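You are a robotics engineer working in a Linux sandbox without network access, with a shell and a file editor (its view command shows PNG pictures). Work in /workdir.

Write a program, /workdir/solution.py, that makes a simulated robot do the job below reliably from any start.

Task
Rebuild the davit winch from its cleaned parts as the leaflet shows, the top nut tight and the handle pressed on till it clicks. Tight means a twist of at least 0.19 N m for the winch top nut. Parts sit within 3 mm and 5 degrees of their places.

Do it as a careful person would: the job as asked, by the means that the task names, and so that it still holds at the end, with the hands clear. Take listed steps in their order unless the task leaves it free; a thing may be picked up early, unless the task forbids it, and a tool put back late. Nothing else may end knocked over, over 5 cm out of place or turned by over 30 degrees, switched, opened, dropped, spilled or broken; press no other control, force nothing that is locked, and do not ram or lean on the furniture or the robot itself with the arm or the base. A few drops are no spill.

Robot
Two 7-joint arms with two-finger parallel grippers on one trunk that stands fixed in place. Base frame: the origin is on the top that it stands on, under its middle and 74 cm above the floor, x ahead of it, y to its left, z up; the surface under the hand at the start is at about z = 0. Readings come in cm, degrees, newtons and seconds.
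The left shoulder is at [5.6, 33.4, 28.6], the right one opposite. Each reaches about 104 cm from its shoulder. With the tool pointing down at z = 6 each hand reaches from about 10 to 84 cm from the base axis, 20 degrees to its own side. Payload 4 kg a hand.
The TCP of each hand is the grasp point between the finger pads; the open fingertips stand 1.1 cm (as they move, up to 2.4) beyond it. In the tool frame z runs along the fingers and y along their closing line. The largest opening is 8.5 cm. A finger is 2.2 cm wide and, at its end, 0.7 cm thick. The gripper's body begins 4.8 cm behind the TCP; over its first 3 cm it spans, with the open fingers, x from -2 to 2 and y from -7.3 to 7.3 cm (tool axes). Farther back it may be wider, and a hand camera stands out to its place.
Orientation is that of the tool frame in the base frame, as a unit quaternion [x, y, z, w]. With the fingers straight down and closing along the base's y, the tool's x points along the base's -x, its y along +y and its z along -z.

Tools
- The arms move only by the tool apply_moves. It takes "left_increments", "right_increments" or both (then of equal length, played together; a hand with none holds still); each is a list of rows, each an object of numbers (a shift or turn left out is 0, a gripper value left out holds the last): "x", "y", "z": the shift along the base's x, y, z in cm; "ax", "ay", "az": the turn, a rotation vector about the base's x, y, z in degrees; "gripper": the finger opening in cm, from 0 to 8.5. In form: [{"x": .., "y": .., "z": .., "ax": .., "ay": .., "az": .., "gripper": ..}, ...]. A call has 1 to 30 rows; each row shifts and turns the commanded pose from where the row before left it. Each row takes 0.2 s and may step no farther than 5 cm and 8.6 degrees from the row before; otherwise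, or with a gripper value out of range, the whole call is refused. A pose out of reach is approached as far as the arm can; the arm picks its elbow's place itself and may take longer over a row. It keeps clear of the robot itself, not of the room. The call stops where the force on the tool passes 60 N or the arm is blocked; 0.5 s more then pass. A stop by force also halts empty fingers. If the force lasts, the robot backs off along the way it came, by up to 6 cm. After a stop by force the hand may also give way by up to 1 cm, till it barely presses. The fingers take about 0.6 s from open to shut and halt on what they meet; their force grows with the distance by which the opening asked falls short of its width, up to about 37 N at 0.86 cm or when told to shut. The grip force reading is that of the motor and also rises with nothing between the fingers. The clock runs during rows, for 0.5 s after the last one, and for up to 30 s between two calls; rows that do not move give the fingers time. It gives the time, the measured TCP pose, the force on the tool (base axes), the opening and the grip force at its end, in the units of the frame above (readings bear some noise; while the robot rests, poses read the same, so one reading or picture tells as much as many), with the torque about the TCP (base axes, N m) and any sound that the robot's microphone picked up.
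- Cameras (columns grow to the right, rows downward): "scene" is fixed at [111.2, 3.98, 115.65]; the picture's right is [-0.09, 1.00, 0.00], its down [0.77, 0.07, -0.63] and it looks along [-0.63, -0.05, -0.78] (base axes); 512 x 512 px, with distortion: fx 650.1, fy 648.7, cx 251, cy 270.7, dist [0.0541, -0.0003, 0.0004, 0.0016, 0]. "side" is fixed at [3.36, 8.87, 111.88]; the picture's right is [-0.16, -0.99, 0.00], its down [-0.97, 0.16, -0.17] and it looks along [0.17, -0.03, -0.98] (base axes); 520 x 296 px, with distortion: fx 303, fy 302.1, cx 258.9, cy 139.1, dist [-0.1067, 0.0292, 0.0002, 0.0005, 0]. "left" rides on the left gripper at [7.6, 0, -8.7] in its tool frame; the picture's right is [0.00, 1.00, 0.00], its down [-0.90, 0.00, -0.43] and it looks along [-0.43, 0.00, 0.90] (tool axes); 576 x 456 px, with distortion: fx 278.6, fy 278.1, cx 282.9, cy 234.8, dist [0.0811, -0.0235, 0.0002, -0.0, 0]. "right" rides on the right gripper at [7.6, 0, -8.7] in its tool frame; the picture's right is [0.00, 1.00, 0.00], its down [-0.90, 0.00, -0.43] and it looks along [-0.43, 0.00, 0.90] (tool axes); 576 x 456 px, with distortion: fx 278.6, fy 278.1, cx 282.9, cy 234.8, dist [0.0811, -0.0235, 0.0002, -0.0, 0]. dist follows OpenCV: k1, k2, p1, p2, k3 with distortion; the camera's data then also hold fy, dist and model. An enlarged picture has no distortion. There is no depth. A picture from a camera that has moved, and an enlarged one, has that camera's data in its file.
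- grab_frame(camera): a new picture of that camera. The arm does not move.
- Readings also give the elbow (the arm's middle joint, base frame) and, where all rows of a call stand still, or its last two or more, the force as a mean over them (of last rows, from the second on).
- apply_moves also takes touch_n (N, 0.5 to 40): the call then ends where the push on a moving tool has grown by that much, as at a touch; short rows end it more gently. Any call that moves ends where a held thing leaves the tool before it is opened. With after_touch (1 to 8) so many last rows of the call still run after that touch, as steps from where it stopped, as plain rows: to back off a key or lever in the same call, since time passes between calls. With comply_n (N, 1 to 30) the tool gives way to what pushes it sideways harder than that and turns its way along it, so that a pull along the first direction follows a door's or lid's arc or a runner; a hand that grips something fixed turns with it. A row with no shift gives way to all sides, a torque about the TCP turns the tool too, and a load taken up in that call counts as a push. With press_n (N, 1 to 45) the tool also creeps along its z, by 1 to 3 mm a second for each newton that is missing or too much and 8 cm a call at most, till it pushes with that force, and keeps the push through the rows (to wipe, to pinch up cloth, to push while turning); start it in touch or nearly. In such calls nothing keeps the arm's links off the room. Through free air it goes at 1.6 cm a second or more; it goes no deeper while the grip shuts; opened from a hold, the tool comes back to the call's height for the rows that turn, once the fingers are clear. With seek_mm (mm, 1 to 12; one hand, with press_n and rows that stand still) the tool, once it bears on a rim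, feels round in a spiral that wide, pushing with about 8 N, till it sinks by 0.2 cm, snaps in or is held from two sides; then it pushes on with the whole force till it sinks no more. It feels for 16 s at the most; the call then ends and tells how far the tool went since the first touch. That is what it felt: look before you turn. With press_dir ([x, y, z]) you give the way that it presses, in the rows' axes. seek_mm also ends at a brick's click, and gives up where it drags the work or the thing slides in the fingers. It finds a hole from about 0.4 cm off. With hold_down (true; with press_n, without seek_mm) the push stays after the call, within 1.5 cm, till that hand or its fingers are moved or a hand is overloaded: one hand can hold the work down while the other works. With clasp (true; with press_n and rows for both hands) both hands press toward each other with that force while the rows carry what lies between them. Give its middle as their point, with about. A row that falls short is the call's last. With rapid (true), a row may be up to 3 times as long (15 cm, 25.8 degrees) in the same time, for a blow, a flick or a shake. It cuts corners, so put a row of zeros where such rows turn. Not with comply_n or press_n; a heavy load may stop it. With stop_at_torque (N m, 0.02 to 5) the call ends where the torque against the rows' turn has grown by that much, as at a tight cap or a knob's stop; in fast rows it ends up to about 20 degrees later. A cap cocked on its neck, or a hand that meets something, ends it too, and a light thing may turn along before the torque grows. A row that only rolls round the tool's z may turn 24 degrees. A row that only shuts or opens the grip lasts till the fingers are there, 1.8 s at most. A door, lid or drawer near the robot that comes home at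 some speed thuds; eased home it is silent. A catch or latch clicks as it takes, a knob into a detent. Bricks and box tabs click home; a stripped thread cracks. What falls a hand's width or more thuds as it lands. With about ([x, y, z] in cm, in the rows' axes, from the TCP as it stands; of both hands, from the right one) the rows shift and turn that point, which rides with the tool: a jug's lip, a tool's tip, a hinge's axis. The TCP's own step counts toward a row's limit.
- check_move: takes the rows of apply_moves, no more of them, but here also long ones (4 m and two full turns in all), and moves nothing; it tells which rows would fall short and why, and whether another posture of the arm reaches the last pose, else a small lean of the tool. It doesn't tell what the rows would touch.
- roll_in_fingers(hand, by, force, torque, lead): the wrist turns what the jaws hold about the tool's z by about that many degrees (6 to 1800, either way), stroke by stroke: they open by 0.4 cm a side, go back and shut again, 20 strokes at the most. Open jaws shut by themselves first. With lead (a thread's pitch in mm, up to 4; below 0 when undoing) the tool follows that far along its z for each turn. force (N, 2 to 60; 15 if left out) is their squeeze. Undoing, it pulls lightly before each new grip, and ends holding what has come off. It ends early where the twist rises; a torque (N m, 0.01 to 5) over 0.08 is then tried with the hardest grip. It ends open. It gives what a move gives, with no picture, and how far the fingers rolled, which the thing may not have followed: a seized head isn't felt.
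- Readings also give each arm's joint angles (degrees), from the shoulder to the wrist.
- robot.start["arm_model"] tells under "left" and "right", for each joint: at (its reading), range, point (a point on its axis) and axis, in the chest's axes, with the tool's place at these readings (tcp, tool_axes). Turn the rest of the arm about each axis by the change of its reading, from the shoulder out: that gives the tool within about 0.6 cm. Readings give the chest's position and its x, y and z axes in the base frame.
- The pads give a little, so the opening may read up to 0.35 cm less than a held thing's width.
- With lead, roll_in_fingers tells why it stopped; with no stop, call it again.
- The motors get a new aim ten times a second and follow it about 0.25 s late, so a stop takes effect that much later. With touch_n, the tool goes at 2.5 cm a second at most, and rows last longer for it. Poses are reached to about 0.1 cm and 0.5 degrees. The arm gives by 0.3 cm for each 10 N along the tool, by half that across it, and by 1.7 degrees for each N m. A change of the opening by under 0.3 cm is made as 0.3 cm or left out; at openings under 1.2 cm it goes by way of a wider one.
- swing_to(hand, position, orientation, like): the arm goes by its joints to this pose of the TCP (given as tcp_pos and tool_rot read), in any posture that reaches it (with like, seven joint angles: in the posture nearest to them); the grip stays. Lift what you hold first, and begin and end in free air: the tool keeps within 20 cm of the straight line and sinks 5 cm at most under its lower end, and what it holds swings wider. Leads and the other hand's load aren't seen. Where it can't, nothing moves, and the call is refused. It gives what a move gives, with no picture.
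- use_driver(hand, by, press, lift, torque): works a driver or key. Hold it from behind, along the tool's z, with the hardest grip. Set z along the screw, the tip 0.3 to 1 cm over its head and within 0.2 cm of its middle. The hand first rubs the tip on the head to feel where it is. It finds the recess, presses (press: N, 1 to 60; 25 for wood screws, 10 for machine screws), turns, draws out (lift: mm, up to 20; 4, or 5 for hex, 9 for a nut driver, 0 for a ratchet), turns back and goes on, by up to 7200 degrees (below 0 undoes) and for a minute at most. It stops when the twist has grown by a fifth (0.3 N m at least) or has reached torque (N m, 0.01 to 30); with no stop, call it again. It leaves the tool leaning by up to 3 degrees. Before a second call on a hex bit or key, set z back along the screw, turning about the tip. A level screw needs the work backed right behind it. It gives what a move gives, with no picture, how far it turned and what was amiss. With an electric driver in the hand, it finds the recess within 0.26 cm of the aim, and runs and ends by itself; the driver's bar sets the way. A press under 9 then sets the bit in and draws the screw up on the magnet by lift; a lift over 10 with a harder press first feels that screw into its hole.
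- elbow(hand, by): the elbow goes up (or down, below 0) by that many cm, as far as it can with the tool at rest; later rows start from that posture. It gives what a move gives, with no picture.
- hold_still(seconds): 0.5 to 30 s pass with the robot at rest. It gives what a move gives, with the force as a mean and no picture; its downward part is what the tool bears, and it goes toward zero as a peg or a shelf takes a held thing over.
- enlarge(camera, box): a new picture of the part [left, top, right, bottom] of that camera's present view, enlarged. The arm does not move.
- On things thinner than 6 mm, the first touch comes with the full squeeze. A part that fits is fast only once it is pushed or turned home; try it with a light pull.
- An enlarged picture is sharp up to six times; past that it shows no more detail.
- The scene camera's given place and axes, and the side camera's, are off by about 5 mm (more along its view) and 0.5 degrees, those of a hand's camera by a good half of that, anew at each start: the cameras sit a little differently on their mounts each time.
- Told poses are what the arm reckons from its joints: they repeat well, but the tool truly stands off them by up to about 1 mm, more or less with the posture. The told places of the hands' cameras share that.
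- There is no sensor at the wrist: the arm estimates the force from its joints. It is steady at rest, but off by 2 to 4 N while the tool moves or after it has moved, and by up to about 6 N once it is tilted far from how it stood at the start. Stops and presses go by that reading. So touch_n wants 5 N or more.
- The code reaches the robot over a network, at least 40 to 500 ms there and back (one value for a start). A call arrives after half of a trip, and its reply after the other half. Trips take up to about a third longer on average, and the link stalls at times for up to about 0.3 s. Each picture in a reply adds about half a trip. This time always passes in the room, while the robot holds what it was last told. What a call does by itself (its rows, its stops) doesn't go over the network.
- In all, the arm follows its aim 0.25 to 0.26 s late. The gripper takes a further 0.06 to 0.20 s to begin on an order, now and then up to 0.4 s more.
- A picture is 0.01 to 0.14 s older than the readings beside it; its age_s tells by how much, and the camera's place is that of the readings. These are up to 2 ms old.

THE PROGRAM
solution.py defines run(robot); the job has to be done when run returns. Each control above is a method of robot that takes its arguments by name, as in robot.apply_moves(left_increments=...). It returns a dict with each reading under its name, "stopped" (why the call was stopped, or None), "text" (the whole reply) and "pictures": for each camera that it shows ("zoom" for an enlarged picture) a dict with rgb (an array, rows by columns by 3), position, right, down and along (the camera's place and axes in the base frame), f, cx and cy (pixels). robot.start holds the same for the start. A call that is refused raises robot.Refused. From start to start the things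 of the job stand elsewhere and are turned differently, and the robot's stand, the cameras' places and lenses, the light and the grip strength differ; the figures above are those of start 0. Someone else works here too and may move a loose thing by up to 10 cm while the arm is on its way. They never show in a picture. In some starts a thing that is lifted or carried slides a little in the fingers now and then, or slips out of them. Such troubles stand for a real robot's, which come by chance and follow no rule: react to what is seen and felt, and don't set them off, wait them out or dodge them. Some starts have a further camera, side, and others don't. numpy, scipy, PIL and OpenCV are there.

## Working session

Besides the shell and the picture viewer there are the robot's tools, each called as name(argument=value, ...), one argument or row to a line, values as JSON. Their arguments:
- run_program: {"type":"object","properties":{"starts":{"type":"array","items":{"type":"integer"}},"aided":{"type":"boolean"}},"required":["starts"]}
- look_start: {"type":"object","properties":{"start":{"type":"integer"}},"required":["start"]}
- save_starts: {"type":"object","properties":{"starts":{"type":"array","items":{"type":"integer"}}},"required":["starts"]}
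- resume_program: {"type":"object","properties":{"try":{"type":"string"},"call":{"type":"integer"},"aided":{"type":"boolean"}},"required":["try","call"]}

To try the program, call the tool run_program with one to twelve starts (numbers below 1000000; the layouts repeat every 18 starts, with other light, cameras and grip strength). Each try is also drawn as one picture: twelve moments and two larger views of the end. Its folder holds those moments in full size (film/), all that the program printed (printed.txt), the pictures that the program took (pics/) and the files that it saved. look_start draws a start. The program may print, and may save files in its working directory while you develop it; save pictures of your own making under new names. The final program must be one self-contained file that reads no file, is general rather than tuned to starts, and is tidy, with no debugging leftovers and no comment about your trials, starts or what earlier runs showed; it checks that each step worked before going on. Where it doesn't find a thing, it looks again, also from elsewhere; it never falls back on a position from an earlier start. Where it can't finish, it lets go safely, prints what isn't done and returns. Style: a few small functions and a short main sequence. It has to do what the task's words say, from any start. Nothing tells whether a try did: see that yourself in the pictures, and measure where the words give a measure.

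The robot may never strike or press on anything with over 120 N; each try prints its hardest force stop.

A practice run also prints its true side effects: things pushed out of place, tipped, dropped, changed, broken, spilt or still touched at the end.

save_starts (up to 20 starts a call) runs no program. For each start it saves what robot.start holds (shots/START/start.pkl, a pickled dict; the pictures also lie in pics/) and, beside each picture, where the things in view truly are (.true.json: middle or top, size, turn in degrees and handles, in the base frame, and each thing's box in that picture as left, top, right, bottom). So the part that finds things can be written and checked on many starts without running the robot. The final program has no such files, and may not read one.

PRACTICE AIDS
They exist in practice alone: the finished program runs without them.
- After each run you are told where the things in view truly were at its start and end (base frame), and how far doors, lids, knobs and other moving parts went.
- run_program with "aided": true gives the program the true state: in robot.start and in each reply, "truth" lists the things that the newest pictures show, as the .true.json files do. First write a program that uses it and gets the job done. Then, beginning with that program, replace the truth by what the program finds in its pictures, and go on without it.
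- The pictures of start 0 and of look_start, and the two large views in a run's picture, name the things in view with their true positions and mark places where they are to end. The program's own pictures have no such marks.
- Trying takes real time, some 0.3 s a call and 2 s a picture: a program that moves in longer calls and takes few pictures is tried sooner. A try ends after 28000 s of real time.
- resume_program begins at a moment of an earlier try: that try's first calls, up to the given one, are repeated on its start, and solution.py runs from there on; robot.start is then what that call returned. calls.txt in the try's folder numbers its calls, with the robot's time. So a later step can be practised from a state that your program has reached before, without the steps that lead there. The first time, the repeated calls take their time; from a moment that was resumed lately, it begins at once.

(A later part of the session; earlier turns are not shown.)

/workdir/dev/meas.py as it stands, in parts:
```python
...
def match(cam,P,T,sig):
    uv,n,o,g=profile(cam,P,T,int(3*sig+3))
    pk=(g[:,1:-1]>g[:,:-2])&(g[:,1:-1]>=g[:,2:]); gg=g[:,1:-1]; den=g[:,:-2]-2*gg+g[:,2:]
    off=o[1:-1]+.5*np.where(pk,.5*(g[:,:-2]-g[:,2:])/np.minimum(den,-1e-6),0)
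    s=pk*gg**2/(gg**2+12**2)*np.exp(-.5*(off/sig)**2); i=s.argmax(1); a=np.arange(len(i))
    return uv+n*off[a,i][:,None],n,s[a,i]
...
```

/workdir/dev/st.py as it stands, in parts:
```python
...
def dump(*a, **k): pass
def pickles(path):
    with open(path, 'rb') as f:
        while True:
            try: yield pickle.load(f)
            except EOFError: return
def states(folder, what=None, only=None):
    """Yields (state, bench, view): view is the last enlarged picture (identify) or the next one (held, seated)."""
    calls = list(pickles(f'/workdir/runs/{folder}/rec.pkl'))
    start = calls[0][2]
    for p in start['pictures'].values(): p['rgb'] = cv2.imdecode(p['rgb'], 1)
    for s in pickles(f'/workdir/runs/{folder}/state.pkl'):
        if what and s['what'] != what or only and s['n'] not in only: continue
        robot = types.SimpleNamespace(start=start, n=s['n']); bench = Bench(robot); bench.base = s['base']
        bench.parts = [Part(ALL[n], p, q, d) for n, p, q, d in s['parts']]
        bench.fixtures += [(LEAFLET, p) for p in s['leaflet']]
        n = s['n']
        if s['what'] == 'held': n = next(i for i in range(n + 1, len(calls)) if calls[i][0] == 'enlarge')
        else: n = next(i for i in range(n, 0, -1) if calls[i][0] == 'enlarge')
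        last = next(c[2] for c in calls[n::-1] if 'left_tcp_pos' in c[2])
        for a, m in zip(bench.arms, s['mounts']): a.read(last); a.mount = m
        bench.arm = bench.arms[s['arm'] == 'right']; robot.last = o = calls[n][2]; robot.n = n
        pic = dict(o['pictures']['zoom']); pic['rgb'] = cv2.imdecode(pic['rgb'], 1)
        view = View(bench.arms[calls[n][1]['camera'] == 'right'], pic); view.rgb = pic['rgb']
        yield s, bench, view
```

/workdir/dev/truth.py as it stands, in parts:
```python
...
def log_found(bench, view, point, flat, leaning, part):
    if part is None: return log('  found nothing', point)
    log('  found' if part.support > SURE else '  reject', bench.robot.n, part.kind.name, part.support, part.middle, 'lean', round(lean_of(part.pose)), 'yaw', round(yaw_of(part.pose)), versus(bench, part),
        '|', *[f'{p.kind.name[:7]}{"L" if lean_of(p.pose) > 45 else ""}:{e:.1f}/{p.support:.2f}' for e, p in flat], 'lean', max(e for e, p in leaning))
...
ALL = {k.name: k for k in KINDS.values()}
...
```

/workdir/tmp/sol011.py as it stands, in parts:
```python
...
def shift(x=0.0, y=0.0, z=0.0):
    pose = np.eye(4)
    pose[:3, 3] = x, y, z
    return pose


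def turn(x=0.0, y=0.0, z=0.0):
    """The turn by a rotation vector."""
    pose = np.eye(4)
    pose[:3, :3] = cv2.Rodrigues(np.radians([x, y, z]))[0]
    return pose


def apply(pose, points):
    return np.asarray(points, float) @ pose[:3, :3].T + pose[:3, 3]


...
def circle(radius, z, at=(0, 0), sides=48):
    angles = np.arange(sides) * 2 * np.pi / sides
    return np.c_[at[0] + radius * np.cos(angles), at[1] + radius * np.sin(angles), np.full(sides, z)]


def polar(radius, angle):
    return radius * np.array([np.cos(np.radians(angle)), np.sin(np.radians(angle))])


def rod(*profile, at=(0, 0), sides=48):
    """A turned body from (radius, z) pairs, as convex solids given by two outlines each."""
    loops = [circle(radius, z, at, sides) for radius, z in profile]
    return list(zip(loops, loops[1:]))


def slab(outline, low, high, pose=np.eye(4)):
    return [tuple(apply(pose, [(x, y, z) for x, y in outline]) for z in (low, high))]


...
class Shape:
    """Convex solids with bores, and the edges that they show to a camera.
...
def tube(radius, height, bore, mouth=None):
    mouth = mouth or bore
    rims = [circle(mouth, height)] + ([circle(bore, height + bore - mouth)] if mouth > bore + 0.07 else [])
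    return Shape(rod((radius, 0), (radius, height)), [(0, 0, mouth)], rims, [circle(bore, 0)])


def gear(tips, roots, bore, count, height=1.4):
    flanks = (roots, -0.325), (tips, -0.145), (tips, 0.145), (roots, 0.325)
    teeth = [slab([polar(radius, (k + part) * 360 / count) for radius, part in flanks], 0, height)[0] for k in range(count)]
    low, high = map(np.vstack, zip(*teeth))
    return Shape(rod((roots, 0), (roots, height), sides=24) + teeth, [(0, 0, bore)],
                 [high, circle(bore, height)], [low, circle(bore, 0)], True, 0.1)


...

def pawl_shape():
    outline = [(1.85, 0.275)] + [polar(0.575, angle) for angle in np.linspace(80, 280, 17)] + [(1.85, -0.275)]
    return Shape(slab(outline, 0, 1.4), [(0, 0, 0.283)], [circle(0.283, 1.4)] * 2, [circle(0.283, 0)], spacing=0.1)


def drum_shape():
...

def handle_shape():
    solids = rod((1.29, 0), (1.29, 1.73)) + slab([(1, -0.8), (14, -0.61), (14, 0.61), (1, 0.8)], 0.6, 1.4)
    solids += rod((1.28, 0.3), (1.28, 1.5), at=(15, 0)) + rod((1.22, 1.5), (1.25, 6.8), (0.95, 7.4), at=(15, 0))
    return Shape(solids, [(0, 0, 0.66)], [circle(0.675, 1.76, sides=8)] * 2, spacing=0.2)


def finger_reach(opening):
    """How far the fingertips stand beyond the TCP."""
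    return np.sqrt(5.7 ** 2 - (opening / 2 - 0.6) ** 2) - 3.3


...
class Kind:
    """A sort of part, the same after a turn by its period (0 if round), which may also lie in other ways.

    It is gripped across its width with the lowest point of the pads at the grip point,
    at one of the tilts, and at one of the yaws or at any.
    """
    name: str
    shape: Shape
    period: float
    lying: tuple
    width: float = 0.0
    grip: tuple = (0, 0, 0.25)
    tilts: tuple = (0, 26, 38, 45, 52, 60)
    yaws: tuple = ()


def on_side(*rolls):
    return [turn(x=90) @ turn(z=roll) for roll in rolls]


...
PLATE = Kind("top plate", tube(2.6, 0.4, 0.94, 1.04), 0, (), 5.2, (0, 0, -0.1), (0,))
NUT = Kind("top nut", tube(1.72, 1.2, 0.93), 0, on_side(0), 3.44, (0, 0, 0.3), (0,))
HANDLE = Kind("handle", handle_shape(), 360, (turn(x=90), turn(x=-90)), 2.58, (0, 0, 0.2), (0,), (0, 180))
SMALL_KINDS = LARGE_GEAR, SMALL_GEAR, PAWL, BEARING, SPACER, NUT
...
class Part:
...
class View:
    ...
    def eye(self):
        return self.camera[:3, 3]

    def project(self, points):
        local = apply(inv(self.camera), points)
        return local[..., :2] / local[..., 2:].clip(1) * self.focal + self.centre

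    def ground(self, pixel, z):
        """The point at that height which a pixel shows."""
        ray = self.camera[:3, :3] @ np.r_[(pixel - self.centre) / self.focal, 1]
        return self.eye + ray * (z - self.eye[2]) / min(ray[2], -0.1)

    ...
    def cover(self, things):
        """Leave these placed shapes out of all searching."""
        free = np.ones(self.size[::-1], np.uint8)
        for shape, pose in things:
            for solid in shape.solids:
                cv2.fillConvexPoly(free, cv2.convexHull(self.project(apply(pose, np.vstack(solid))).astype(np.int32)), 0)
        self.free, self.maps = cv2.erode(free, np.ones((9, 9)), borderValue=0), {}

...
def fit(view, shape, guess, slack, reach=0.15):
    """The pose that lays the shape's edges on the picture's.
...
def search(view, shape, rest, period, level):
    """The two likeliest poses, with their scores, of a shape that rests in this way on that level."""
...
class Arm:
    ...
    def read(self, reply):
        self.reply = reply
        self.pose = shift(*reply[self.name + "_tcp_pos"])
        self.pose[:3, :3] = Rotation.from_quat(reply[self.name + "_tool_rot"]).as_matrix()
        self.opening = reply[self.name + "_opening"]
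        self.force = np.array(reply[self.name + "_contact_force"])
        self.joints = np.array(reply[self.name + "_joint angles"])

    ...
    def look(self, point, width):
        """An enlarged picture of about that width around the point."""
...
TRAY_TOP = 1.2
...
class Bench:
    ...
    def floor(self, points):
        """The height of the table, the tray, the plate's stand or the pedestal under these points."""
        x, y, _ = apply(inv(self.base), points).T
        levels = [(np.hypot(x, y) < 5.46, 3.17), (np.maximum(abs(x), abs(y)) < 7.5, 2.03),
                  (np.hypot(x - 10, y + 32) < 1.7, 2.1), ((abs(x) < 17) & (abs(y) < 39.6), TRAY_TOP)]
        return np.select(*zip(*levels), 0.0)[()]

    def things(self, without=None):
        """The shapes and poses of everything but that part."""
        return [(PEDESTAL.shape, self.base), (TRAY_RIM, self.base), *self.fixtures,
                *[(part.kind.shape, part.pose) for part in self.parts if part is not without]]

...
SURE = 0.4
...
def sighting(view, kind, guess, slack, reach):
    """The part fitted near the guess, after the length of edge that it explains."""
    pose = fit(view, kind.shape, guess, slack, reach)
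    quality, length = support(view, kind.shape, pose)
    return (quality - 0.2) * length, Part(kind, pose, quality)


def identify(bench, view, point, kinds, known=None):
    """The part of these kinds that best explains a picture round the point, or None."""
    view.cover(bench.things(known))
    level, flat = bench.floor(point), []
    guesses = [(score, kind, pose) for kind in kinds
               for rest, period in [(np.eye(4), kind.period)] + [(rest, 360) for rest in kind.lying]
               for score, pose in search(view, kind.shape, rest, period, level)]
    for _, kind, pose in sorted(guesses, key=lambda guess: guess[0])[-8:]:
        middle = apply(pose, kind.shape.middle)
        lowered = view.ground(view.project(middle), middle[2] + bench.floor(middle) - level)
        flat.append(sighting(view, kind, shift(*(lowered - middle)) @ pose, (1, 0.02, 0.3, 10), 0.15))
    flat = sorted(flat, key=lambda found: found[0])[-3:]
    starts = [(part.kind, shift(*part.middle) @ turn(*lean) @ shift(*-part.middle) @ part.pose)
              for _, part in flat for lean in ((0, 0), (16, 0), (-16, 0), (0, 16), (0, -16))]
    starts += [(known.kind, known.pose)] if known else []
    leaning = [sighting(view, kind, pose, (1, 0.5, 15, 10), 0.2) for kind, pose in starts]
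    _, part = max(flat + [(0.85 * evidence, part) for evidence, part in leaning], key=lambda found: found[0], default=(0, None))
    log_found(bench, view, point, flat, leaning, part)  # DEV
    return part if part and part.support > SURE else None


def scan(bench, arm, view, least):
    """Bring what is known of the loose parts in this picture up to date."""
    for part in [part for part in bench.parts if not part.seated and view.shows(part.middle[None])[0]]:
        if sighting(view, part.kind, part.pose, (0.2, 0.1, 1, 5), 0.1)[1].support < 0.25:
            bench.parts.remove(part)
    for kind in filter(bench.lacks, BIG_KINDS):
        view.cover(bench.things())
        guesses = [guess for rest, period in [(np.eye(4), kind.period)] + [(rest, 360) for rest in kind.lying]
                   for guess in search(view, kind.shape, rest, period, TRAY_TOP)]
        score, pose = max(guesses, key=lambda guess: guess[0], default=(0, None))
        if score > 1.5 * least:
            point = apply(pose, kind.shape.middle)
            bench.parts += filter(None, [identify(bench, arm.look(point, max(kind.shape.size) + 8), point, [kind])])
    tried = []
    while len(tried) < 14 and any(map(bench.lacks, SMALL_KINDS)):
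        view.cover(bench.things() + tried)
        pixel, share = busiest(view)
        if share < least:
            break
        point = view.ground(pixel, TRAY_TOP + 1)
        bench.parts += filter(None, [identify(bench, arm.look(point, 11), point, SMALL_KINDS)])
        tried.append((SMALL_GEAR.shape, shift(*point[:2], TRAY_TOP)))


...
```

```bash
cd /workdir && python3 - <<'E'
import re
def sub(path, old, new):
    s = open(path).read(); assert s.count(old) == 1, (path, old, s.count(old)); open(path, 'w').write(s.replace(old, new))
open('tmp/ed.py','w').write('''def sub(path, old, new):
    path = '/workdir/src/' + [f for f in __import__('os').listdir('/workdir/src') if f.startswith(path)][0]
    s = open(path).read(); assert s.count(old) == 1, (path, old, s.count(old)); open(path, 'w').write(s.replace(old, new))
def redef(path, name, new):
    """Replace a top-level def (or a method, if name starts with spaces)."""
    import re
    path = '/workdir/src/' + [f for f in __import__('os').listdir('/workdir/src') if f.startswith(path)][0]
    s = open(path).read(); ind = name[:len(name) - len(name.lstrip())]
    m = re.search(r'^' + ind + r'def ' + name.strip() + r'\\(.*\\n(?:\\n*' + ind + r'    .*\\n)*', s, re.M); assert m, name
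    open(path, 'w').write(s[:m.start()] + new.lstrip('\\n') + s[m.end():])
''')
exec(open('tmp/ed.py').read())
sub('20', '''def gear(tips, roots, bore, count, height=1.4):
    flanks = (roots, -0.325), (tips, -0.145), (tips, 0.145), (roots, 0.325)''', '''def gear(tips, roots, bore, count, height=1.4, foot=0.325):
    flanks = (roots, -foot), (tips, -0.145), (tips, 0.145), (roots, foot)''')
redef('20', 'pawl_shape', '''
def pawl_shape():
    outline = [(1.83, 0.285)] + [polar(0.585, angle) for angle in np.linspace(80, 280, 17)] + [(1.83, -0.285)]
    return Shape(slab(outline, 0, 1.4), [(0, 0, 0.283)], [circle(0.283, 1.4)] * 2, [circle(0.283, 0)], spacing=0.1)
''')
redef('20', 'handle_shape', '''
def handle_shape():
    bar = [np.array([(1, bevel - 0.9, z), (14, bevel - 0.71, z), (14, 0.71 - bevel, z), (1, 0.9 - bevel, z)])
           for z, bevel in ((0.45, 0), (1.25, 0), (1.37, 0.11))]
    hub, foot = rod((1.29, 0), (1.29, 1.68)), rod((1.15, 0), (1.15, 1.5), at=(15, 0))
    knob = rod((1.0, 1.5), (1.26, 2.7), (1.26, 6.5), (1.05, 7.3), (0.85, 7.4), at=(15, 0))
    marks = [hub[0][1], bar[2], *[circle(0.675, 1.7, sides=8)] * 2]
    faint = [hub[0][0], bar[0], bar[1], *foot[0], knob[-1][0]]
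    return Shape(hub + list(zip(bar, bar[1:])) + foot + knob, [(0, 0, 0.66)], marks, faint, True, 0.2)
''')
sub('25', '''tube(1.72, 1.2, 0.93), 0, on_side(0), 3.44''', '''gear(1.755, 1.64, 0.93, 30, 1.2, 0.39), 12, on_side(0, 6), 3.46''')
sub('25', '''2.58, (0, 0, 0.2), (0,), (0, 180))''', '''1.72, (6.5, 0, 0.35), (0,), (0,))''')
sub('25', '''    yaws: tuple = ()
''', '''    yaws: tuple = ()

    @property
    def rests(self):
        return [(np.eye(4), self.period)] + [(rest, 360) for rest in self.lying]
''')
redef('48', 'identify', '''
def grounded(bench, view, kind, pose):
    """The pose moved along the line of sight until the part rests on what is under it."""
    corners, middle = apply(pose, kind.shape.corners), apply(pose, kind.shape.middle)
    foot = corners[corners[:, 2] < corners[:, 2].min() + 0.03].mean(0)
    return shift(*view.ground(view.project(middle), middle[2] + bench.floor(foot) - foot[2]) - middle) @ pose


def likeliest(view, kinds, level, count):
    """So many of the likeliest parts on that level, the best one last."""
    guesses = [Part(kind, pose, score) for kind in kinds for rest, period in kind.rests
               for score, pose in search(view, kind.shape, rest, period, level)]
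    return sorted(guesses, key=lambda guess: guess.support)[-count:]


def identify(bench, view, point, kinds, known=None):
    """The part of these kinds that best explains a picture round the point, or None."""
    view.cover(bench.things(known))
    guesses = likeliest(view, kinds, bench.floor(point), 8) + [known] * bool(known)
    level = [sighting(view, guess.kind, grounded(bench, view, guess.kind, guess.pose), (1, 0.02, 0.3, 10), 0.15) for guess in guesses]
    level, leaning = sorted(level, key=lambda found: found[0])[-3:], []
    for (_, part), axis in product(level, np.array([(0, 0), (1, 0), (-1, 0), (0, 1), (0, -1)])):
        kind, tip = part.kind, turn(*axis * min(16, 90 / part.kind.shape.size[0]))
        pose = fit(view, kind.shape, shift(*part.middle) @ tip @ shift(*-part.middle) @ part.pose, (1, 0.5, 15, 10), 0.25)
        evidence, seen = sighting(view, kind, grounded(bench, view, kind, pose), (1, 0.03, 15, 10), 0.1)
        leaning.append((0.85 * evidence, seen))
    _, part = max(level + leaning, key=lambda found: found[0], default=(0, None))
    log_found(bench, view, point, level, leaning, part)  # DEV
    return part if part and part.support > SURE else None
''')
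sub('48', '''        guesses = [guess for rest, period in [(np.eye(4), kind.period)] + [(rest, 360) for rest in kind.lying]
                   for guess in search(view, kind.shape, rest, period, TRAY_TOP)]
        score, pose = max(guesses, key=lambda guess: guess[0], default=(0, None))
        if score > 1.5 * least:
            point = apply(pose, kind.shape.middle)
            bench.parts += filter(None, [identify(bench, arm.look(point, max(kind.shape.size) + 8), point, [kind])])
''', '''        for guess in likeliest(view, [kind], TRAY_TOP, 1):
            if guess.support > 1.5 * least:
                point = guess.middle
                bench.parts += filter(None, [identify(bench, arm.look(point, max(kind.shape.size) + 8), point, [kind])])
''')
sub('48', '''    view.cover(bench.things(known))
    guesses''', '''    dump(bench, 'identify', point=point, kinds=[k.name for k in kinds], known=bench.parts.index(known) if known else None)  # DEV
    view.cover(bench.things(known))
    guesses''')
E
cat > tmp/u4.py <<'E'
exec(open('/workdir/dev/st.py').read())
for a in sys.argv[1:]:
    f,*only=a.split(':')
    for s,b,v in states(f,'identify',[int(x) for x in only]):
        t=time.time(); identify(b,v,s['point'],[ALL[k] for k in s['kinds']],b.parts[s['known']] if s['known'] is not None else None)
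E
export OMP_NUM_THREADS=1; time (python3 tmp/u4.py 011_start3 > tmp/o1.txt 2>&1 & python3 tmp/u4.py 011_start17 011_start9 > tmp/o2.txt 2>&1; wait)
cat tmp/o1.txt tmp/o2.txt | python3 -c "
import sys,re,collections
S=collections.defaultdict(list)
for l in sys.stdin:
    m=re.match(r'\s*(found|reject) (\d+) ([a-z ]+) ([\d.-]+) \[.*?\] lean (\d+) yaw \S+ true ([a-z ]+) off \[(.*?)\] tilt (\d+)',l)
    if not m: print(l[:170].rstrip()); continue
    off=[float(x) for x in m[7].split()]
    good=m[3]==m[6] and max(map(abs,off))<.16 and abs(int(m[5])-int(m[8]))<3
    if good and m[1]=='found': S[m[3]].append(float(m[4]))
    elif m[1]=='reject' and max(map(abs,off))>2.5: S['junk'].append(float(m[4]))
    else: print(l[:200].rstrip())
for k,v in S.items(): print(k,len(v),sorted(v)[:4],sorted(v)[-3:])
"
```

```text
  found 29 carrier 0.72 [44.03 17.72  2.13] lean 0 yaw 12 true carrier off [-0.07 -0.18 -0.07] tilt 0 yaw -78.0 | carrier:-12.8/0.07 carrier:51.5/0.72 lean 43.97
  reject 30 top plate 0.13 [41.61 30.47  1.99] lean 11 yaw -7 true bearing off [-0.49 -0.93 -0.51] tilt 0 yaw 16.0 | top pla:-3.7/0.09 top pla:-3.5/0.10 lean -2.12
  found 31 spacer 0.89 [48.76 37.54  2.  ] lean 0 yaw 2 true spacer off [-0.04 -0.16 -0.  ] tilt 0 yaw 168.0 | spacerL:0.7/0.26 bearing:2.8/0.32 spacer:21.7/0.89 lean 18.61
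  found 36 bearing 0.42 [37.87 53.43  1.98] lean 78 yaw -89 true bearing off [-4.93 15.33 -0.52] tilt 0 yaw -67.0 | bearingL:-0.1/0.19 pawlL:0.1/0.22 pawlL:0.5/0.27 lean 2.52
  reject 43 top plate 0.13 [25.82 15.29  2.1 ] lean 17 yaw -6 true large gear off [ 0.22 -0.11  0.2 ] tilt 0 yaw -90.0 | top pla:-3.3/0.10 top pla:-2.8/0.11 lean -1.56
  found 44 large gear 0.69 [25.5  15.24  1.91] lean 0 yaw 1 true large gear off [-0.1  -0.16  0.01] tilt 0 yaw -90.0 | pawlL:0.0/0.21 spacer:1.4/0.25 large g:16.9/0.69 lean 14.43
  found 64 spacer 0.63 [ 25.58 -16.78   2.99] lean 80 yaw -89 true handle off [-0.02  4.32 -1.91] tilt 0 yaw -90.0 | spacerL:0.7/0.27 spacerL:0.7/0.25 spacer:1.6/0.25 lean 4.48
  found 75 handle 0.62 [ 25.44 -21.01   4.9 ] lean 0 yaw -90 true handle off [-0.16  0.09 -0.  ] tilt 0 yaw -90.0 | handleL:5.4/0.31 handleL:7.8/0.34 handle:27.0/0.62 lean 23.19
  found 162 small gear 0.63 [20.9  35.93  1.9 ] lean 0 yaw 0 true small gear off [-0.1  -0.17  0.  ] tilt 0 yaw 37.0 | spacerL:-0.4/0.15 pawlL:0.1/0.21 small g:7.8/0.63 lean 6.71
  found 203 carrier 0.72 [43.98 17.71  2.13] lean 0 yaw 12 true carrier off [-0.02 -0.19 -0.07] tilt 0 yaw -78.0 | carrier:-12.9/0.07 carrier:51.5/0.72 lean 43.94
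  found 220 carrier 0.72 [44.14 17.78  2.13] lean 0 yaw 11 true carrier off [-0.06 -0.22 -0.07] tilt 0 yaw -79.0 | carrier:-12.1/0.07 carrier:51.6/0.72 lean 44.01
  found 332 pawl 0.83 [47.48  4.64  1.99] lean 11 yaw 16 true pawl off [-0.02 -0.16  0.09] tilt 0 yaw 15.0 | pawl:2.8/0.47 pawl:5.8/0.72 pawl:6.0/0.73 lean 6.01
  found 379 pawl 0.83 [47.39  4.44  1.99] lean 11 yaw 14 true pawl off [-0.01 -0.16  0.09] tilt 0 yaw 14.0 | pawl:2.6/0.44 pawl:5.8/0.72 pawl:5.8/0.72 lean 6.06
  found 665 handle 0.42 [ 50.85 -10.31   2.39] lean 84 yaw -49 true pawl off [13.65 -8.91 -3.41] tilt 0 yaw 29.0 | handleL:5.2/0.32 handleL:6.1/0.34 handleL:9.6/0.38 lean 9.86
  found 669 handle 0.58 [25.18 -4.96  2.97] lean 86 yaw -112 true handle off [ 0.18  0.14 -0.13] tilt 91 yaw -76.0 | handleL:6.9/0.36 handleL:7.2/0.35 handleL:10.9/0.43 lean 15.26
  reject 674 handle 0.38 [25.08 -4.98  3.19] lean 90 yaw -160 true handle off [0.08 0.12 0.09] tilt 91 yaw -76.0 | handleL:-0.8/0.18 handleL:-0.7/0.17 handleL:-0.6/0.15 lean 8.33
  found 679 handle 0.60 [25.23 -5.17  3.35] lean 86 yaw -131 true handle off [ 0.23 -0.07  0.25] tilt 91 yaw -76.0 | handle:5.9/0.29 handleL:7.4/0.35 handleL:11.0/0.43 lean 15.64
  found 688 handle 0.58 [25.21 -5.14  3.13] lean 86 yaw -119 true handle off [ 0.21 -0.04  0.03] tilt 91 yaw -76.0 | handle:5.9/0.29 handleL:7.2/0.35 handleL:10.9/0.43 lean 15.11
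  found 697 handle 0.58 [30.57 -3.64  2.67] lean 96 yaw 134 true small gear off [-3.43 -2.24 -1.23] tilt 0 yaw -57.0 | handleL:7.0/0.35 handleL:7.4/0.33 handleL:10.5/0.42 lean 17.80
  reject 701 handle 0.38 [25.12 -4.98  3.18] lean 89 yaw -143 true handle off [0.12 0.12 0.08] tilt 91 yaw -76.0 | handleL:-1.2/0.12 handleL:-1.1/0.18 handleL:-1.1/0.15 lean 8.07
  found 706 handle 0.59 [30.57 -3.67  2.67] lean 96 yaw 133 true small gear off [-3.43 -2.27 -1.23] tilt 0 yaw -57.0 | handleL:7.4/0.35 handleL:9.0/0.36 handleL:13.6/0.49 lean 18.24
  found 715 handle 0.57 [30.6  -3.64  2.88] lean 96 yaw 144 true small gear off [-3.4  -2.24 -1.02] tilt 0 yaw -57.0 | handleL:7.5/0.36 handleL:10.7/0.43 handleL:10.9/0.40 lean 17.32
  reject 719 handle 0.39 [25.06 -5.02  3.12] lean 91 yaw 172 true handle off [0.06 0.08 0.02] tilt 91 yaw -76.0 | handleL:-1.4/0.06 handle:-1.1/0.04 handleL:-0.5/0.19 lean 8.34
  found 724 handle 0.58 [25.28 -5.06  2.61] lean 94 yaw 109 true handle off [ 0.28  0.04 -0.49] tilt 91 yaw -76.0 | handleL:4.9/0.30 handleL:7.5/0.36 handleL:13.7/0.49 lean 15.42
  reject 30 top plate 0.16 [37.66 34.83  2.53] lean 29 yaw -17 true spacer off [ 0.16 -0.47  0.53] tilt 0 yaw -91.0 | top pla:-4.3/0.08 top pla:-2.9/0.12 lean -0.86
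  found 39 bearing 0.41 [37.84 53.91  1.97] lean 78 yaw -96 true small gear off [ 5.64 15.01  0.07] tilt 0 yaw 90.0 | bearingL:-0.0/0.20 bearingL:0.1/0.21 pawlL:0.3/0.24 lean 2.36
  reject 45 top plate 0.13 [25.76 15.48  2.11] lean 17 yaw 0 true large gear off [0.16 0.08 0.21] tilt 0 yaw -90.0 | top pla:-2.6/0.12 top pla:-2.4/0.12 lean -1.52
  found 72 drum 0.62 [ 43.36 -17.79   6.41] lean 0 yaw 1 true drum off [ 0.26 -0.19  0.01] tilt 0 yaw -90.0 | drum:-5.5/0.11 drum:25.9/0.62 lean 21.96
  found 74 top plate 0.83 [ 45.63 -30.81   2.29] lean 0 yaw -1 true top plate off [ 0.03 -0.21 -0.01] tilt 0 yaw -90.0 | top pla:-1.9/0.14 top pla:21.0/0.83 lean 6.05
  found 79 handle 0.63 [ 25.76 -21.37   4.89] lean 0 yaw -91 true handle off [ 0.16 -0.27 -0.01] tilt 0 yaw -90.0 | handleL:4.2/0.27 handleL:5.7/0.32 handle:27.0/0.63 lean 23.52
  found 503 handle 0.66 [ 25.51 -21.24   4.49] lean 4 yaw -90 true handle off [-0.09 -0.14 -0.41] tilt 0 yaw -90.0 | handleL:3.2/0.28 handle:15.6/0.50 handle:20.2/0.58 lean 21.12
  reject 31 top plate 0.16 [34.99 42.85  1.98] lean 16 yaw -4 true spacer off [-0.11 -0.15 -0.02] tilt 0 yaw 14.0 | top pla:-4.2/0.07 top pla:-3.2/0.11 lean -1.12
  found 37 spacer 0.41 [36.63 58.63  1.8 ] lean 78 yaw -89 true spacer off [ 1.53 15.63 -0.2 ] tilt 0 yaw 14.0 | spacerL:-0.0/0.20 pawlL:0.2/0.23 pawlL:0.4/0.27 lean 2.17
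  found 38 pawl 0.49 [36.32 57.84  0.74] lean 79 yaw -153 true spacer off [ 1.22 14.84 -1.26] tilt 0 yaw 14.0 | pawl:-0.4/0.16 pawlL:0.1/0.22 pawlL:0.2/0.25 lean 1.97
  reject 45 top plate 0.18 [16.2  18.53  1.21] lean 39 yaw 0 true large gear off [ 0.3  -0.17  0.51] tilt 0 yaw -124.0 | top pla:-3.5/0.08 top pla:-2.4/0.12 lean -0.45
  found 50 small gear 0.76 [29.87 36.99  1.9 ] lean 0 yaw 0 true small gear off [-0.03  0.19  0.  ] tilt 0 yaw -166.0 | spacerL:0.0/0.20 pawlL:0.2/0.22 small g:10.1/0.76 lean 8.48
  found 51 pawl 0.75 [23.99 43.87  1.9 ] lean 0 yaw -37 true pawl off [-0.11  0.17  0.  ] tilt 0 yaw -36.0 | pawlL:1.7/0.38 pawl:2.0/0.38 pawl:6.0/0.75 lean 5.35
  found 58 carrier 0.72 [43.85 23.02  2.12] lean 0 yaw 13 true carrier off [-0.25  0.12 -0.08] tilt 0 yaw -78.0 | carrier:-12.1/0.08 carrier:50.8/0.72 lean 44.50
  found 65 pawl 0.63 [ 25.67 -11.32   2.03] lean 96 yaw -14 true handle off [ 0.07  4.78 -2.87] tilt 0 yaw -90.0 | pawlL:0.5/0.26 pawlL:1.6/0.37 spacer:2.4/0.28 lean 3.48
junk 52 [0.02, 0.08, 0.1, 0.1] [0.38, 0.4, 0.4]
bearing 10 [0.64, 0.7, 0.71, 0.71] [0.77, 0.81, 0.86]
small gear 20 [0.58, 0.6, 0.6, 0.62] [0.75, 0.76, 0.79]
pawl 34 [0.67, 0.69, 0.69, 0.7] [0.83, 0.84, 0.88]
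drum 4 [0.57, 0.59, 0.59, 0.62] [0.59, 0.59, 0.62]
top plate 4 [0.68, 0.7, 0.84, 0.87] [0.7, 0.84, 0.87]
large gear 5 [0.62, 0.68, 0.68, 0.71] [0.68, 0.71, 0.77]
carrier 7 [0.65, 0.67, 0.68, 0.71] [0.73, 0.75, 0.75]
spacer 4 [0.82, 0.82, 0.86, 0.9] [0.82, 0.86, 0.9]
top nut 4 [0.67, 0.7, 0.72, 0.74] [0.7, 0.72, 0.74]
handle 15 [0.41, 0.41, 0.48, 0.5] [0.59, 0.6, 0.61]
real	4m58.342s
user	9m20.270s
sys	0m2.190s
```

```bash
cd /workdir && for s in 3 17 9; do grep -E '^RESULT|lowered' runs/011_start$s/log.txt | cut -c1-150 | sed 's/  */ /g' | awk '/lowered/{l=$0; next} {print $0, "|", l}' | sed 's/true [a-z ]* off//; s/RESULT //' ; done | cut -c1-175 | head -34; grep -E 'TROUBLE' runs/011_start9/log.txt | head -4
```

```text
96 large gear 0.69 [-0.08 0. 0.07 -0.57 0.17 0.71]  [-0.12 -0.07 0.04] tilt 0 yaw -149.0 |  lowered [ 0.07 0.06 0.02 -0.26 0.1 -0.08] [1. 1.6 6.8]
117 small gear 0.68 [0.02 0.09 0.12 0.31 0.13 1.49]  [ 0.02 -0. 0.09] tilt 0 yaw -153.0 |  lowered [ 0.03 -0.02 0.06 0.14 -0.03 0.17] [-0.7 -2. 5.6]
143 small gear 0.78 [-0.07 -0.02 0.09 -0.43 -0.1 0.29]  [-0.13 -0.08 0.06] tilt 0 yaw 63.0 |  lowered [ 0.04 0.03 0.03 -0.07 0.07 -0.37] [3.4 0.3 3.6]
184 small gear 0.71 [0.01 0.08 0.08 0.1 0.25 0.24]  [-0.06 -0.01 0.05] tilt 0 yaw -57.0 |  lowered [ 0.05 -0.02 0.04 0.23 -0.47 0.32] [-1.2 0.7 5.1]
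240 carrier 0.64 [0.01 0.01 0.13 0.03 0.39 0.07]  [-0.03 -0.07 0.02] tilt 0 yaw -90.0 |  lowered [-0.01 0.03 0.13 -0.45 0.22 0.06] [-1.6 2.3 12.1]
266 pawl 0.81 [-0. -0.01 0.16 0.15 0.06 0.34]  [-0.03 -0.06 0.03] tilt 0 yaw 151.0 |  lowered [-0.03 -0.02 0.17 -0.28 -0.18 -0.33] [-0.3 0.5 10.4]
397 pawl 0.82 [ 0.11 0.07 0.02 -0.33 -1.43 0.47]  [-0.06 -0.03 -0.11] tilt 0 yaw -89.0 |  lowered [ 0.04 -0.04 0.14 0.56 -0.39 -0.29] [-0.5 -0.2 9.5]
438 pawl 0.73 [-0.03 0.18 0.18 0.01 0.46 0.16]  [-0.08 -0. 0.04] tilt 0 yaw 29.0 |  lowered [ 0.08 -0.01 0.05 -0.42 -0.09 0.07] [-1. -2.6 8.3]
461 bearing 0.81 [ 0. 0.12 0.13 -0.08 -0.05 0.49]  [-0.04 0.04 0.05] tilt 0 yaw 15.0 |  lowered [0.03 0.04 0.02 0.13 0.01 0.11] [-1.7 -2.5 8.1]
481 spacer 0.94 [ 0.05 0.09 0.11 0.22 -0.11 -0.68]  [0. 0.01 0.03] tilt 0 yaw -176.0 |  lowered [0.05 0.02 0.06 0.15 0.32 0.17] [-1.6 -2.2 8.7]
505 bearing 0.82 [-0.06 0.04 0.08 -0.21 0.07 0.13]  [-0.1 -0.03 -0. ] tilt 0 yaw -52.0 |  lowered [-0.02 0.03 0.05 0.01 0.06 0.27] [ 0. -1.4 7.8]
531 drum 0.65 [ 0.04 0.14 0.03 -0.22 -0.15 0.04]  [-0.02 -0.02 0.03] tilt 0 yaw -93.0 |  lowered [ 0.08 0.02 0.04 -0.02 -0.01 0.3 ] [ 0.4 -2.7 2.3]
554 top plate 0.65 [-0.07 0.07 0.03 0.03 -0.03 0.25]  [-0.12 -0.01 0.01] tilt 0 yaw -90.0 |  lowered [-0.04 -0.02 -0.02 0.19 0.44 -0.27] [ 0.2 -1. 0.9]
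105 large gear 0.70 [ 0.1 0.01 0.01 0.07 -0.77 0.57]  [ 0.07 0.01 -0.02] tilt 0 yaw -148.0 |  lowered [-0.01 -0.03 0.01 -0.2 -0.07 -0.24] [-3.7 3.7 7.1]
129 small gear 0.68 [ 0.06 -0.05 0.01 -0.6 0.21 -0.24]  [-0. -0.04 -0.02] tilt 0 yaw 139.0 |  lowered [ 0.08 0.05 0.02 -0.03 0.24 0.28] [-2. 1.5 7.2]
153 small gear 0.69 [ 0.08 0.05 0.04 0.26 -0.76 -2.3 ]  [ 0.03 -0.04 0.01] tilt 0 yaw 129.0 |  lowered [-0.09 -0.05 -0.01 -0.17 -0.48 -0.2 ] [-2.7 2. 6.3]
177 small gear 0.70 [ 0.04 0.05 0.02 -0.11 0.09 0.1 ]  [-0. 0.04 -0.01] tilt 0 yaw 101.0 |  lowered [ 0.02 -0.01 0.03 0.23 -0.06 0.04] [-1.7 1.7 4.1]
203 carrier 0.57 [ 0.01 -0.03 -0.05 -0.87 0.1 -0.62]  [ 0.1 -0.01 -0.15] tilt 0 yaw -90.0 |  lowered [ 0.06 -0. -0.01 0.23 0.35 0.1 ] [0. 1.5 5.2]
224 pawl 0.84 [ 0.03 0.02 0.21 -0.03 -0.51 0.29]  [0.02 0.06 0.08] tilt 0 yaw 151.0 |  lowered [ 0.05 0.03 0.15 -0.24 0.08 0.05] [-1.5 -0.7 9.5]
265 pawl 0.88 [ 0.11 0.06 -0.03 -0.13 -0.42 -0.81]  [ 0.07 -0.06 -0.16] tilt 0 yaw -90.0 |  lowered [ 0.04 0.01 0.19 0.41 -0.17 -0.12] [-3.8 -0.9 9.7]
350 pawl 0.80 [-0. 0.08 0.34 0.02 0.38 -0.58]  [0.08 0.08 0.21] tilt 0 yaw 31.0 |  lowered [ 0. -0.02 0.09 -0.15 0.1 -0.19] [-0.7 -0.4 9.2]
373 bearing 0.77 [ 0.02 0.02 0.04 0.55 0.27 -0.17]  [ 0.11 0.01 -0.04] tilt 0 yaw -168.0 |  lowered [ 0.15 0.06 0.02 -0.02 -0.11 0.1 ] [2. 1.1 2.9]
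399 spacer 0.86 [ 0.01 -0.04 0.06 -0.48 0.05 -1.29]  [-0.01 -0.03 -0.02] tilt 0 yaw -76.0 |  lowered [ 0.15 0.07 0.06 0.13 -0.1 -0.01] [2.4 0.5 8.2]
423 bearing 0.81 [-0.03 0. 0.06 -0.05 0.05 0.43]  [-0.04 0.01 -0.02] tilt 0 yaw -157.0 |  lowered [-0.04 0.01 0. -0.14 -0.33 0.18] [-1.8 0.7 3.5]
443 drum 0.61 [ 0.05 0.07 -0.05 0.38 -0.07 0.8 ]  [-0.07 0.04 -0.05] tilt 0 yaw -91.0 |  lowered [-0. -0.03 -0.08 0.1 0.1 0.28] [-1.5 -0.2 -2.1]
468 top plate 0.53 [ 0.12 0.13 0.19 0.56 -2.15 -0.25]  [0.1 0.13 0.17] tilt 0 yaw -90.0 |  lowered [-0.03 0. -0.05 -0.03 0.03 0.33] [-1.3 1.5 0.2]
101 large gear 0.66 [ 0.1 0.07 0.05 -0.14 -0.19 -0.55]  [0.04 0.09 0.02] tilt 0 yaw 168.0 |  lowered [ 0.03 0.01 0.03 -0.2 -0.35 -0.29] [-5. -2.3 4.5]
122 small gear 0.66 [ 0.12 0.02 0.04 -0.06 -0.06 -0. ]  [0.02 0.07 0.01] tilt 0 yaw 116.0 |  lowered [ 0.04 -0.01 0.08 0.07 0.06 0.04] [-0.7 -2.4 5. ]
146 small gear 0.68 [ 0.05 0.03 0.06 -0.23 -0.21 -0.45]  [-0.05 0.06 0.03] tilt 0 yaw 108.0 |  lowered [-0. -0.06 0.05 0.14 -0.16 0.13] [-4.7 -2. 5.3]
173 small gear 0.64 [-0.07 -0.01 0.09 0.95 0.69 -0.47]  [-0.12 -0.03 0.06] tilt 0 yaw 145.0 |  lowered [-0.05 -0.02 0.01 -0.13 -0.1 0.21] [-1.6 -0.3 5.5]
197 carrier 0.57 [ 0.06 0.02 -0.02 -0.79 -0.53 -0.38]  [ 0. -0.04 -0.13] tilt 0 yaw -90.0 |  lowered [-0.02 0.03 0.01 0.16 -0.04 -0.06] [-0.6 -1.3 2. ]
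225 pawl 0.70 [ 0.06 -0.07 0.18 -0.5 0.02 0.79]  [-0.01 0. 0.05] tilt 0 yaw 150.0 |  lowered [-0.01 -0.06 0.1 -0.02 -0.1 -0.02] [-1.8 2. 6.4]
358 pawl 0.84 [ 0.13 0.06 0. -0.36 -0.63 -0.45]  [ 0.05 0.02 -0.13] tilt 0 yaw -90.0 |  lowered [ 0.07 -0. 0.2 0.16 0.21 -0.09] [-2.8 -3. 9.4]
TROUBLE the pawl does not go on call 286
TROUBLE the pawl does not go on call 331
TROUBLE no pawl is within reach call 358
TROUBLE no pawl is within reach call 359
```

```bash
cd /workdir && grep -h -A30 'EXP roll' runs/011_start3/log.txt | grep -v -E '^(left|right|chest|t:)' | cut -c1-260 | head -12; cat tmp/t4.py; python3 - <<'E'
exec(open('/workdir/dev/st.py').read())
for c in pickles('/workdir/runs/011_start3/rec.pkl'):
    if c[0]=='roll_in_fingers': print({k:v for k,v in c[2].items() if not k.startswith(('left','right','chest','text','truth','pictures'))}, c[2]['left_torque'], c[2]['right_torque'])
    elif c[2].get('stopped') and 'changed by' not in c[2]['stopped'] or 'heard' in c[2]: print(c[0], c[2].get('stopped'), c[2].get('heard'), c[2]['left_opening'], c[2]['right_opening'])
E
```

```text
EXP roll 597 [   0.11    0.03    0.79    0.67   -0.81 -159.82] t: 1292.2
fingers rolled: 880.0
strokes: 6
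{'name': 'winch top nut', 'centre': [35.6, 1.4, 15.4], 'size': [3.4, 3.4, 1.2], 'yaw': 111.0, 'tilt': 0, 'foot_top_z': [14.8, 16.0]}
EXP roll 599 [   0.18    0.02    0.41    0.66    0.33 -160.05] t: 1353.3
fingers rolled: 720.0
strokes: 5
{'name': 'winch top nut', 'centre': [35.6, 1.4, 15.0], 'size': [3.4, 3.4, 1.2], 'yaw': 112.0, 'tilt': 0, 'foot_top_z': [14.4, 15.6]}
EXP roll 601 [ 0.18 -0.    0.14  0.64  0.72 -1.47] t: 1420.2
fingers rolled: 611.0
strokes: 6
stopped: the twist at the wrist rose to the torque asked for
exec(open('/workdir/dev/off.py').read()); exec(open('/workdir/dev/truth.py').read())
sys.path.insert(0, '/workdir/tmp'); from tr import truth
LEAF = {0: .1, 1: -.4, 5: -12.2, 6: -2.1, 12: -4.7, 17: -6.7}
def make(s):
    robot = types.SimpleNamespace(start=pickle.load(open(f'/workdir/shots/{s}/start.pkl', 'rb')))
    b = Bench(robot); T = truth(s)
    for t in T:
        if t['name'] not in KINDS or 'pedestal' in t['name']: continue
        p = part_of(t)
        if t['tilt'] == 90: p.pose = shift(*t['centre']) @ turn(z=t['yaw']) @ p.kind.lying[0] @ shift(*-p.kind.shape.middle)
        b.parts.append(p)
    ped = [t['centre'][:2] for t in T if 'pedestal' in t['name']] + [np.add(t['centre'][:2], (-10, 32)) for t in T if 'plate' in t['name']]
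    b.base = shift(*ped[0], 1.2); b.fixtures.append((LEAFLET, shift(ped[0][0] + 18.55, LEAF.get(s, ped[0][1] * 0.5), 0) @ turn(y=27)))
    return b
for s in map(int, sys.argv[1:]):
    b = make(s); out = []; t = time.time()
    for kind, seat, top in STEPS:
        target = b.base @ shift(z=FALL.get(kind, 0)) @ seat
        for k in range(4):
            t1 = time.time()
            try: w = choose(b, kind, target)
            except Trouble:
                p = (b.loose(kind) or [Part(kind, np.eye(4))])[0]; out.append(f'{kind.name[:7]} NONE@{p.middle[0]:.0f},{p.middle[1]:.0f}'); break
            p = w.part; b.arm = w.arm
            if w.cost > 5.5 or not w.direct: out.append(f'{kind.name[:7]} {"" if w.direct else "ASIDE"} {w.arm.name[0]} t{180 - lean_of(w.hold.tool):.0f} w{w.hold.width:.1f} c{w.cost:.1f}/{w.hold.cost:.1f} {time.time() - t1:.0f}s')
            if w.direct: break
            p.pose = w.goal if lean_of(w.goal) > 45 else shift(*w.goal[:2, 3], 1.2) @ turn(z=yaw_of(w.goal))
        p.pose, p.seated = b.base @ seat, True
    print(s, round(time.time() - t), '|'.join(out), flush=True)
apply_moves stopped in row 4 (left hand): the held thing left the tool; the commanded pose is now the measured one None 0.0 3.4
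apply_moves stopped in row 3 (left hand): the held thing left the tool; the commanded pose is now the measured one None 0.0 3.4
apply_moves stopped in row 4 (right hand): the held thing left the tool; the commanded pose is now the measured one None 4.25 0.0
{'stopped': None, 't': 1292.2, 'fingers rolled': 880.0, 'strokes': 6} [-0.08, -0.11, 0.01] [0.24, -0.12, -0.03]
{'stopped': None, 't': 1353.3, 'fingers rolled': 720.0, 'strokes': 5} [-0.09, -0.1, 0.02] [0.56, -0.05, -0.02]
{'stopped': 'the twist at the wrist rose to the torque asked for', 't': 1420.2, 'fingers rolled': 611.0, 'strokes': 6} [-0.07, -0.15, 0.0] [0.41, 0.04, -0.03]
apply_moves stopped in row 6 (right hand): the held thing left the tool; the commanded pose is now the measured one None 3.33 0.0
```

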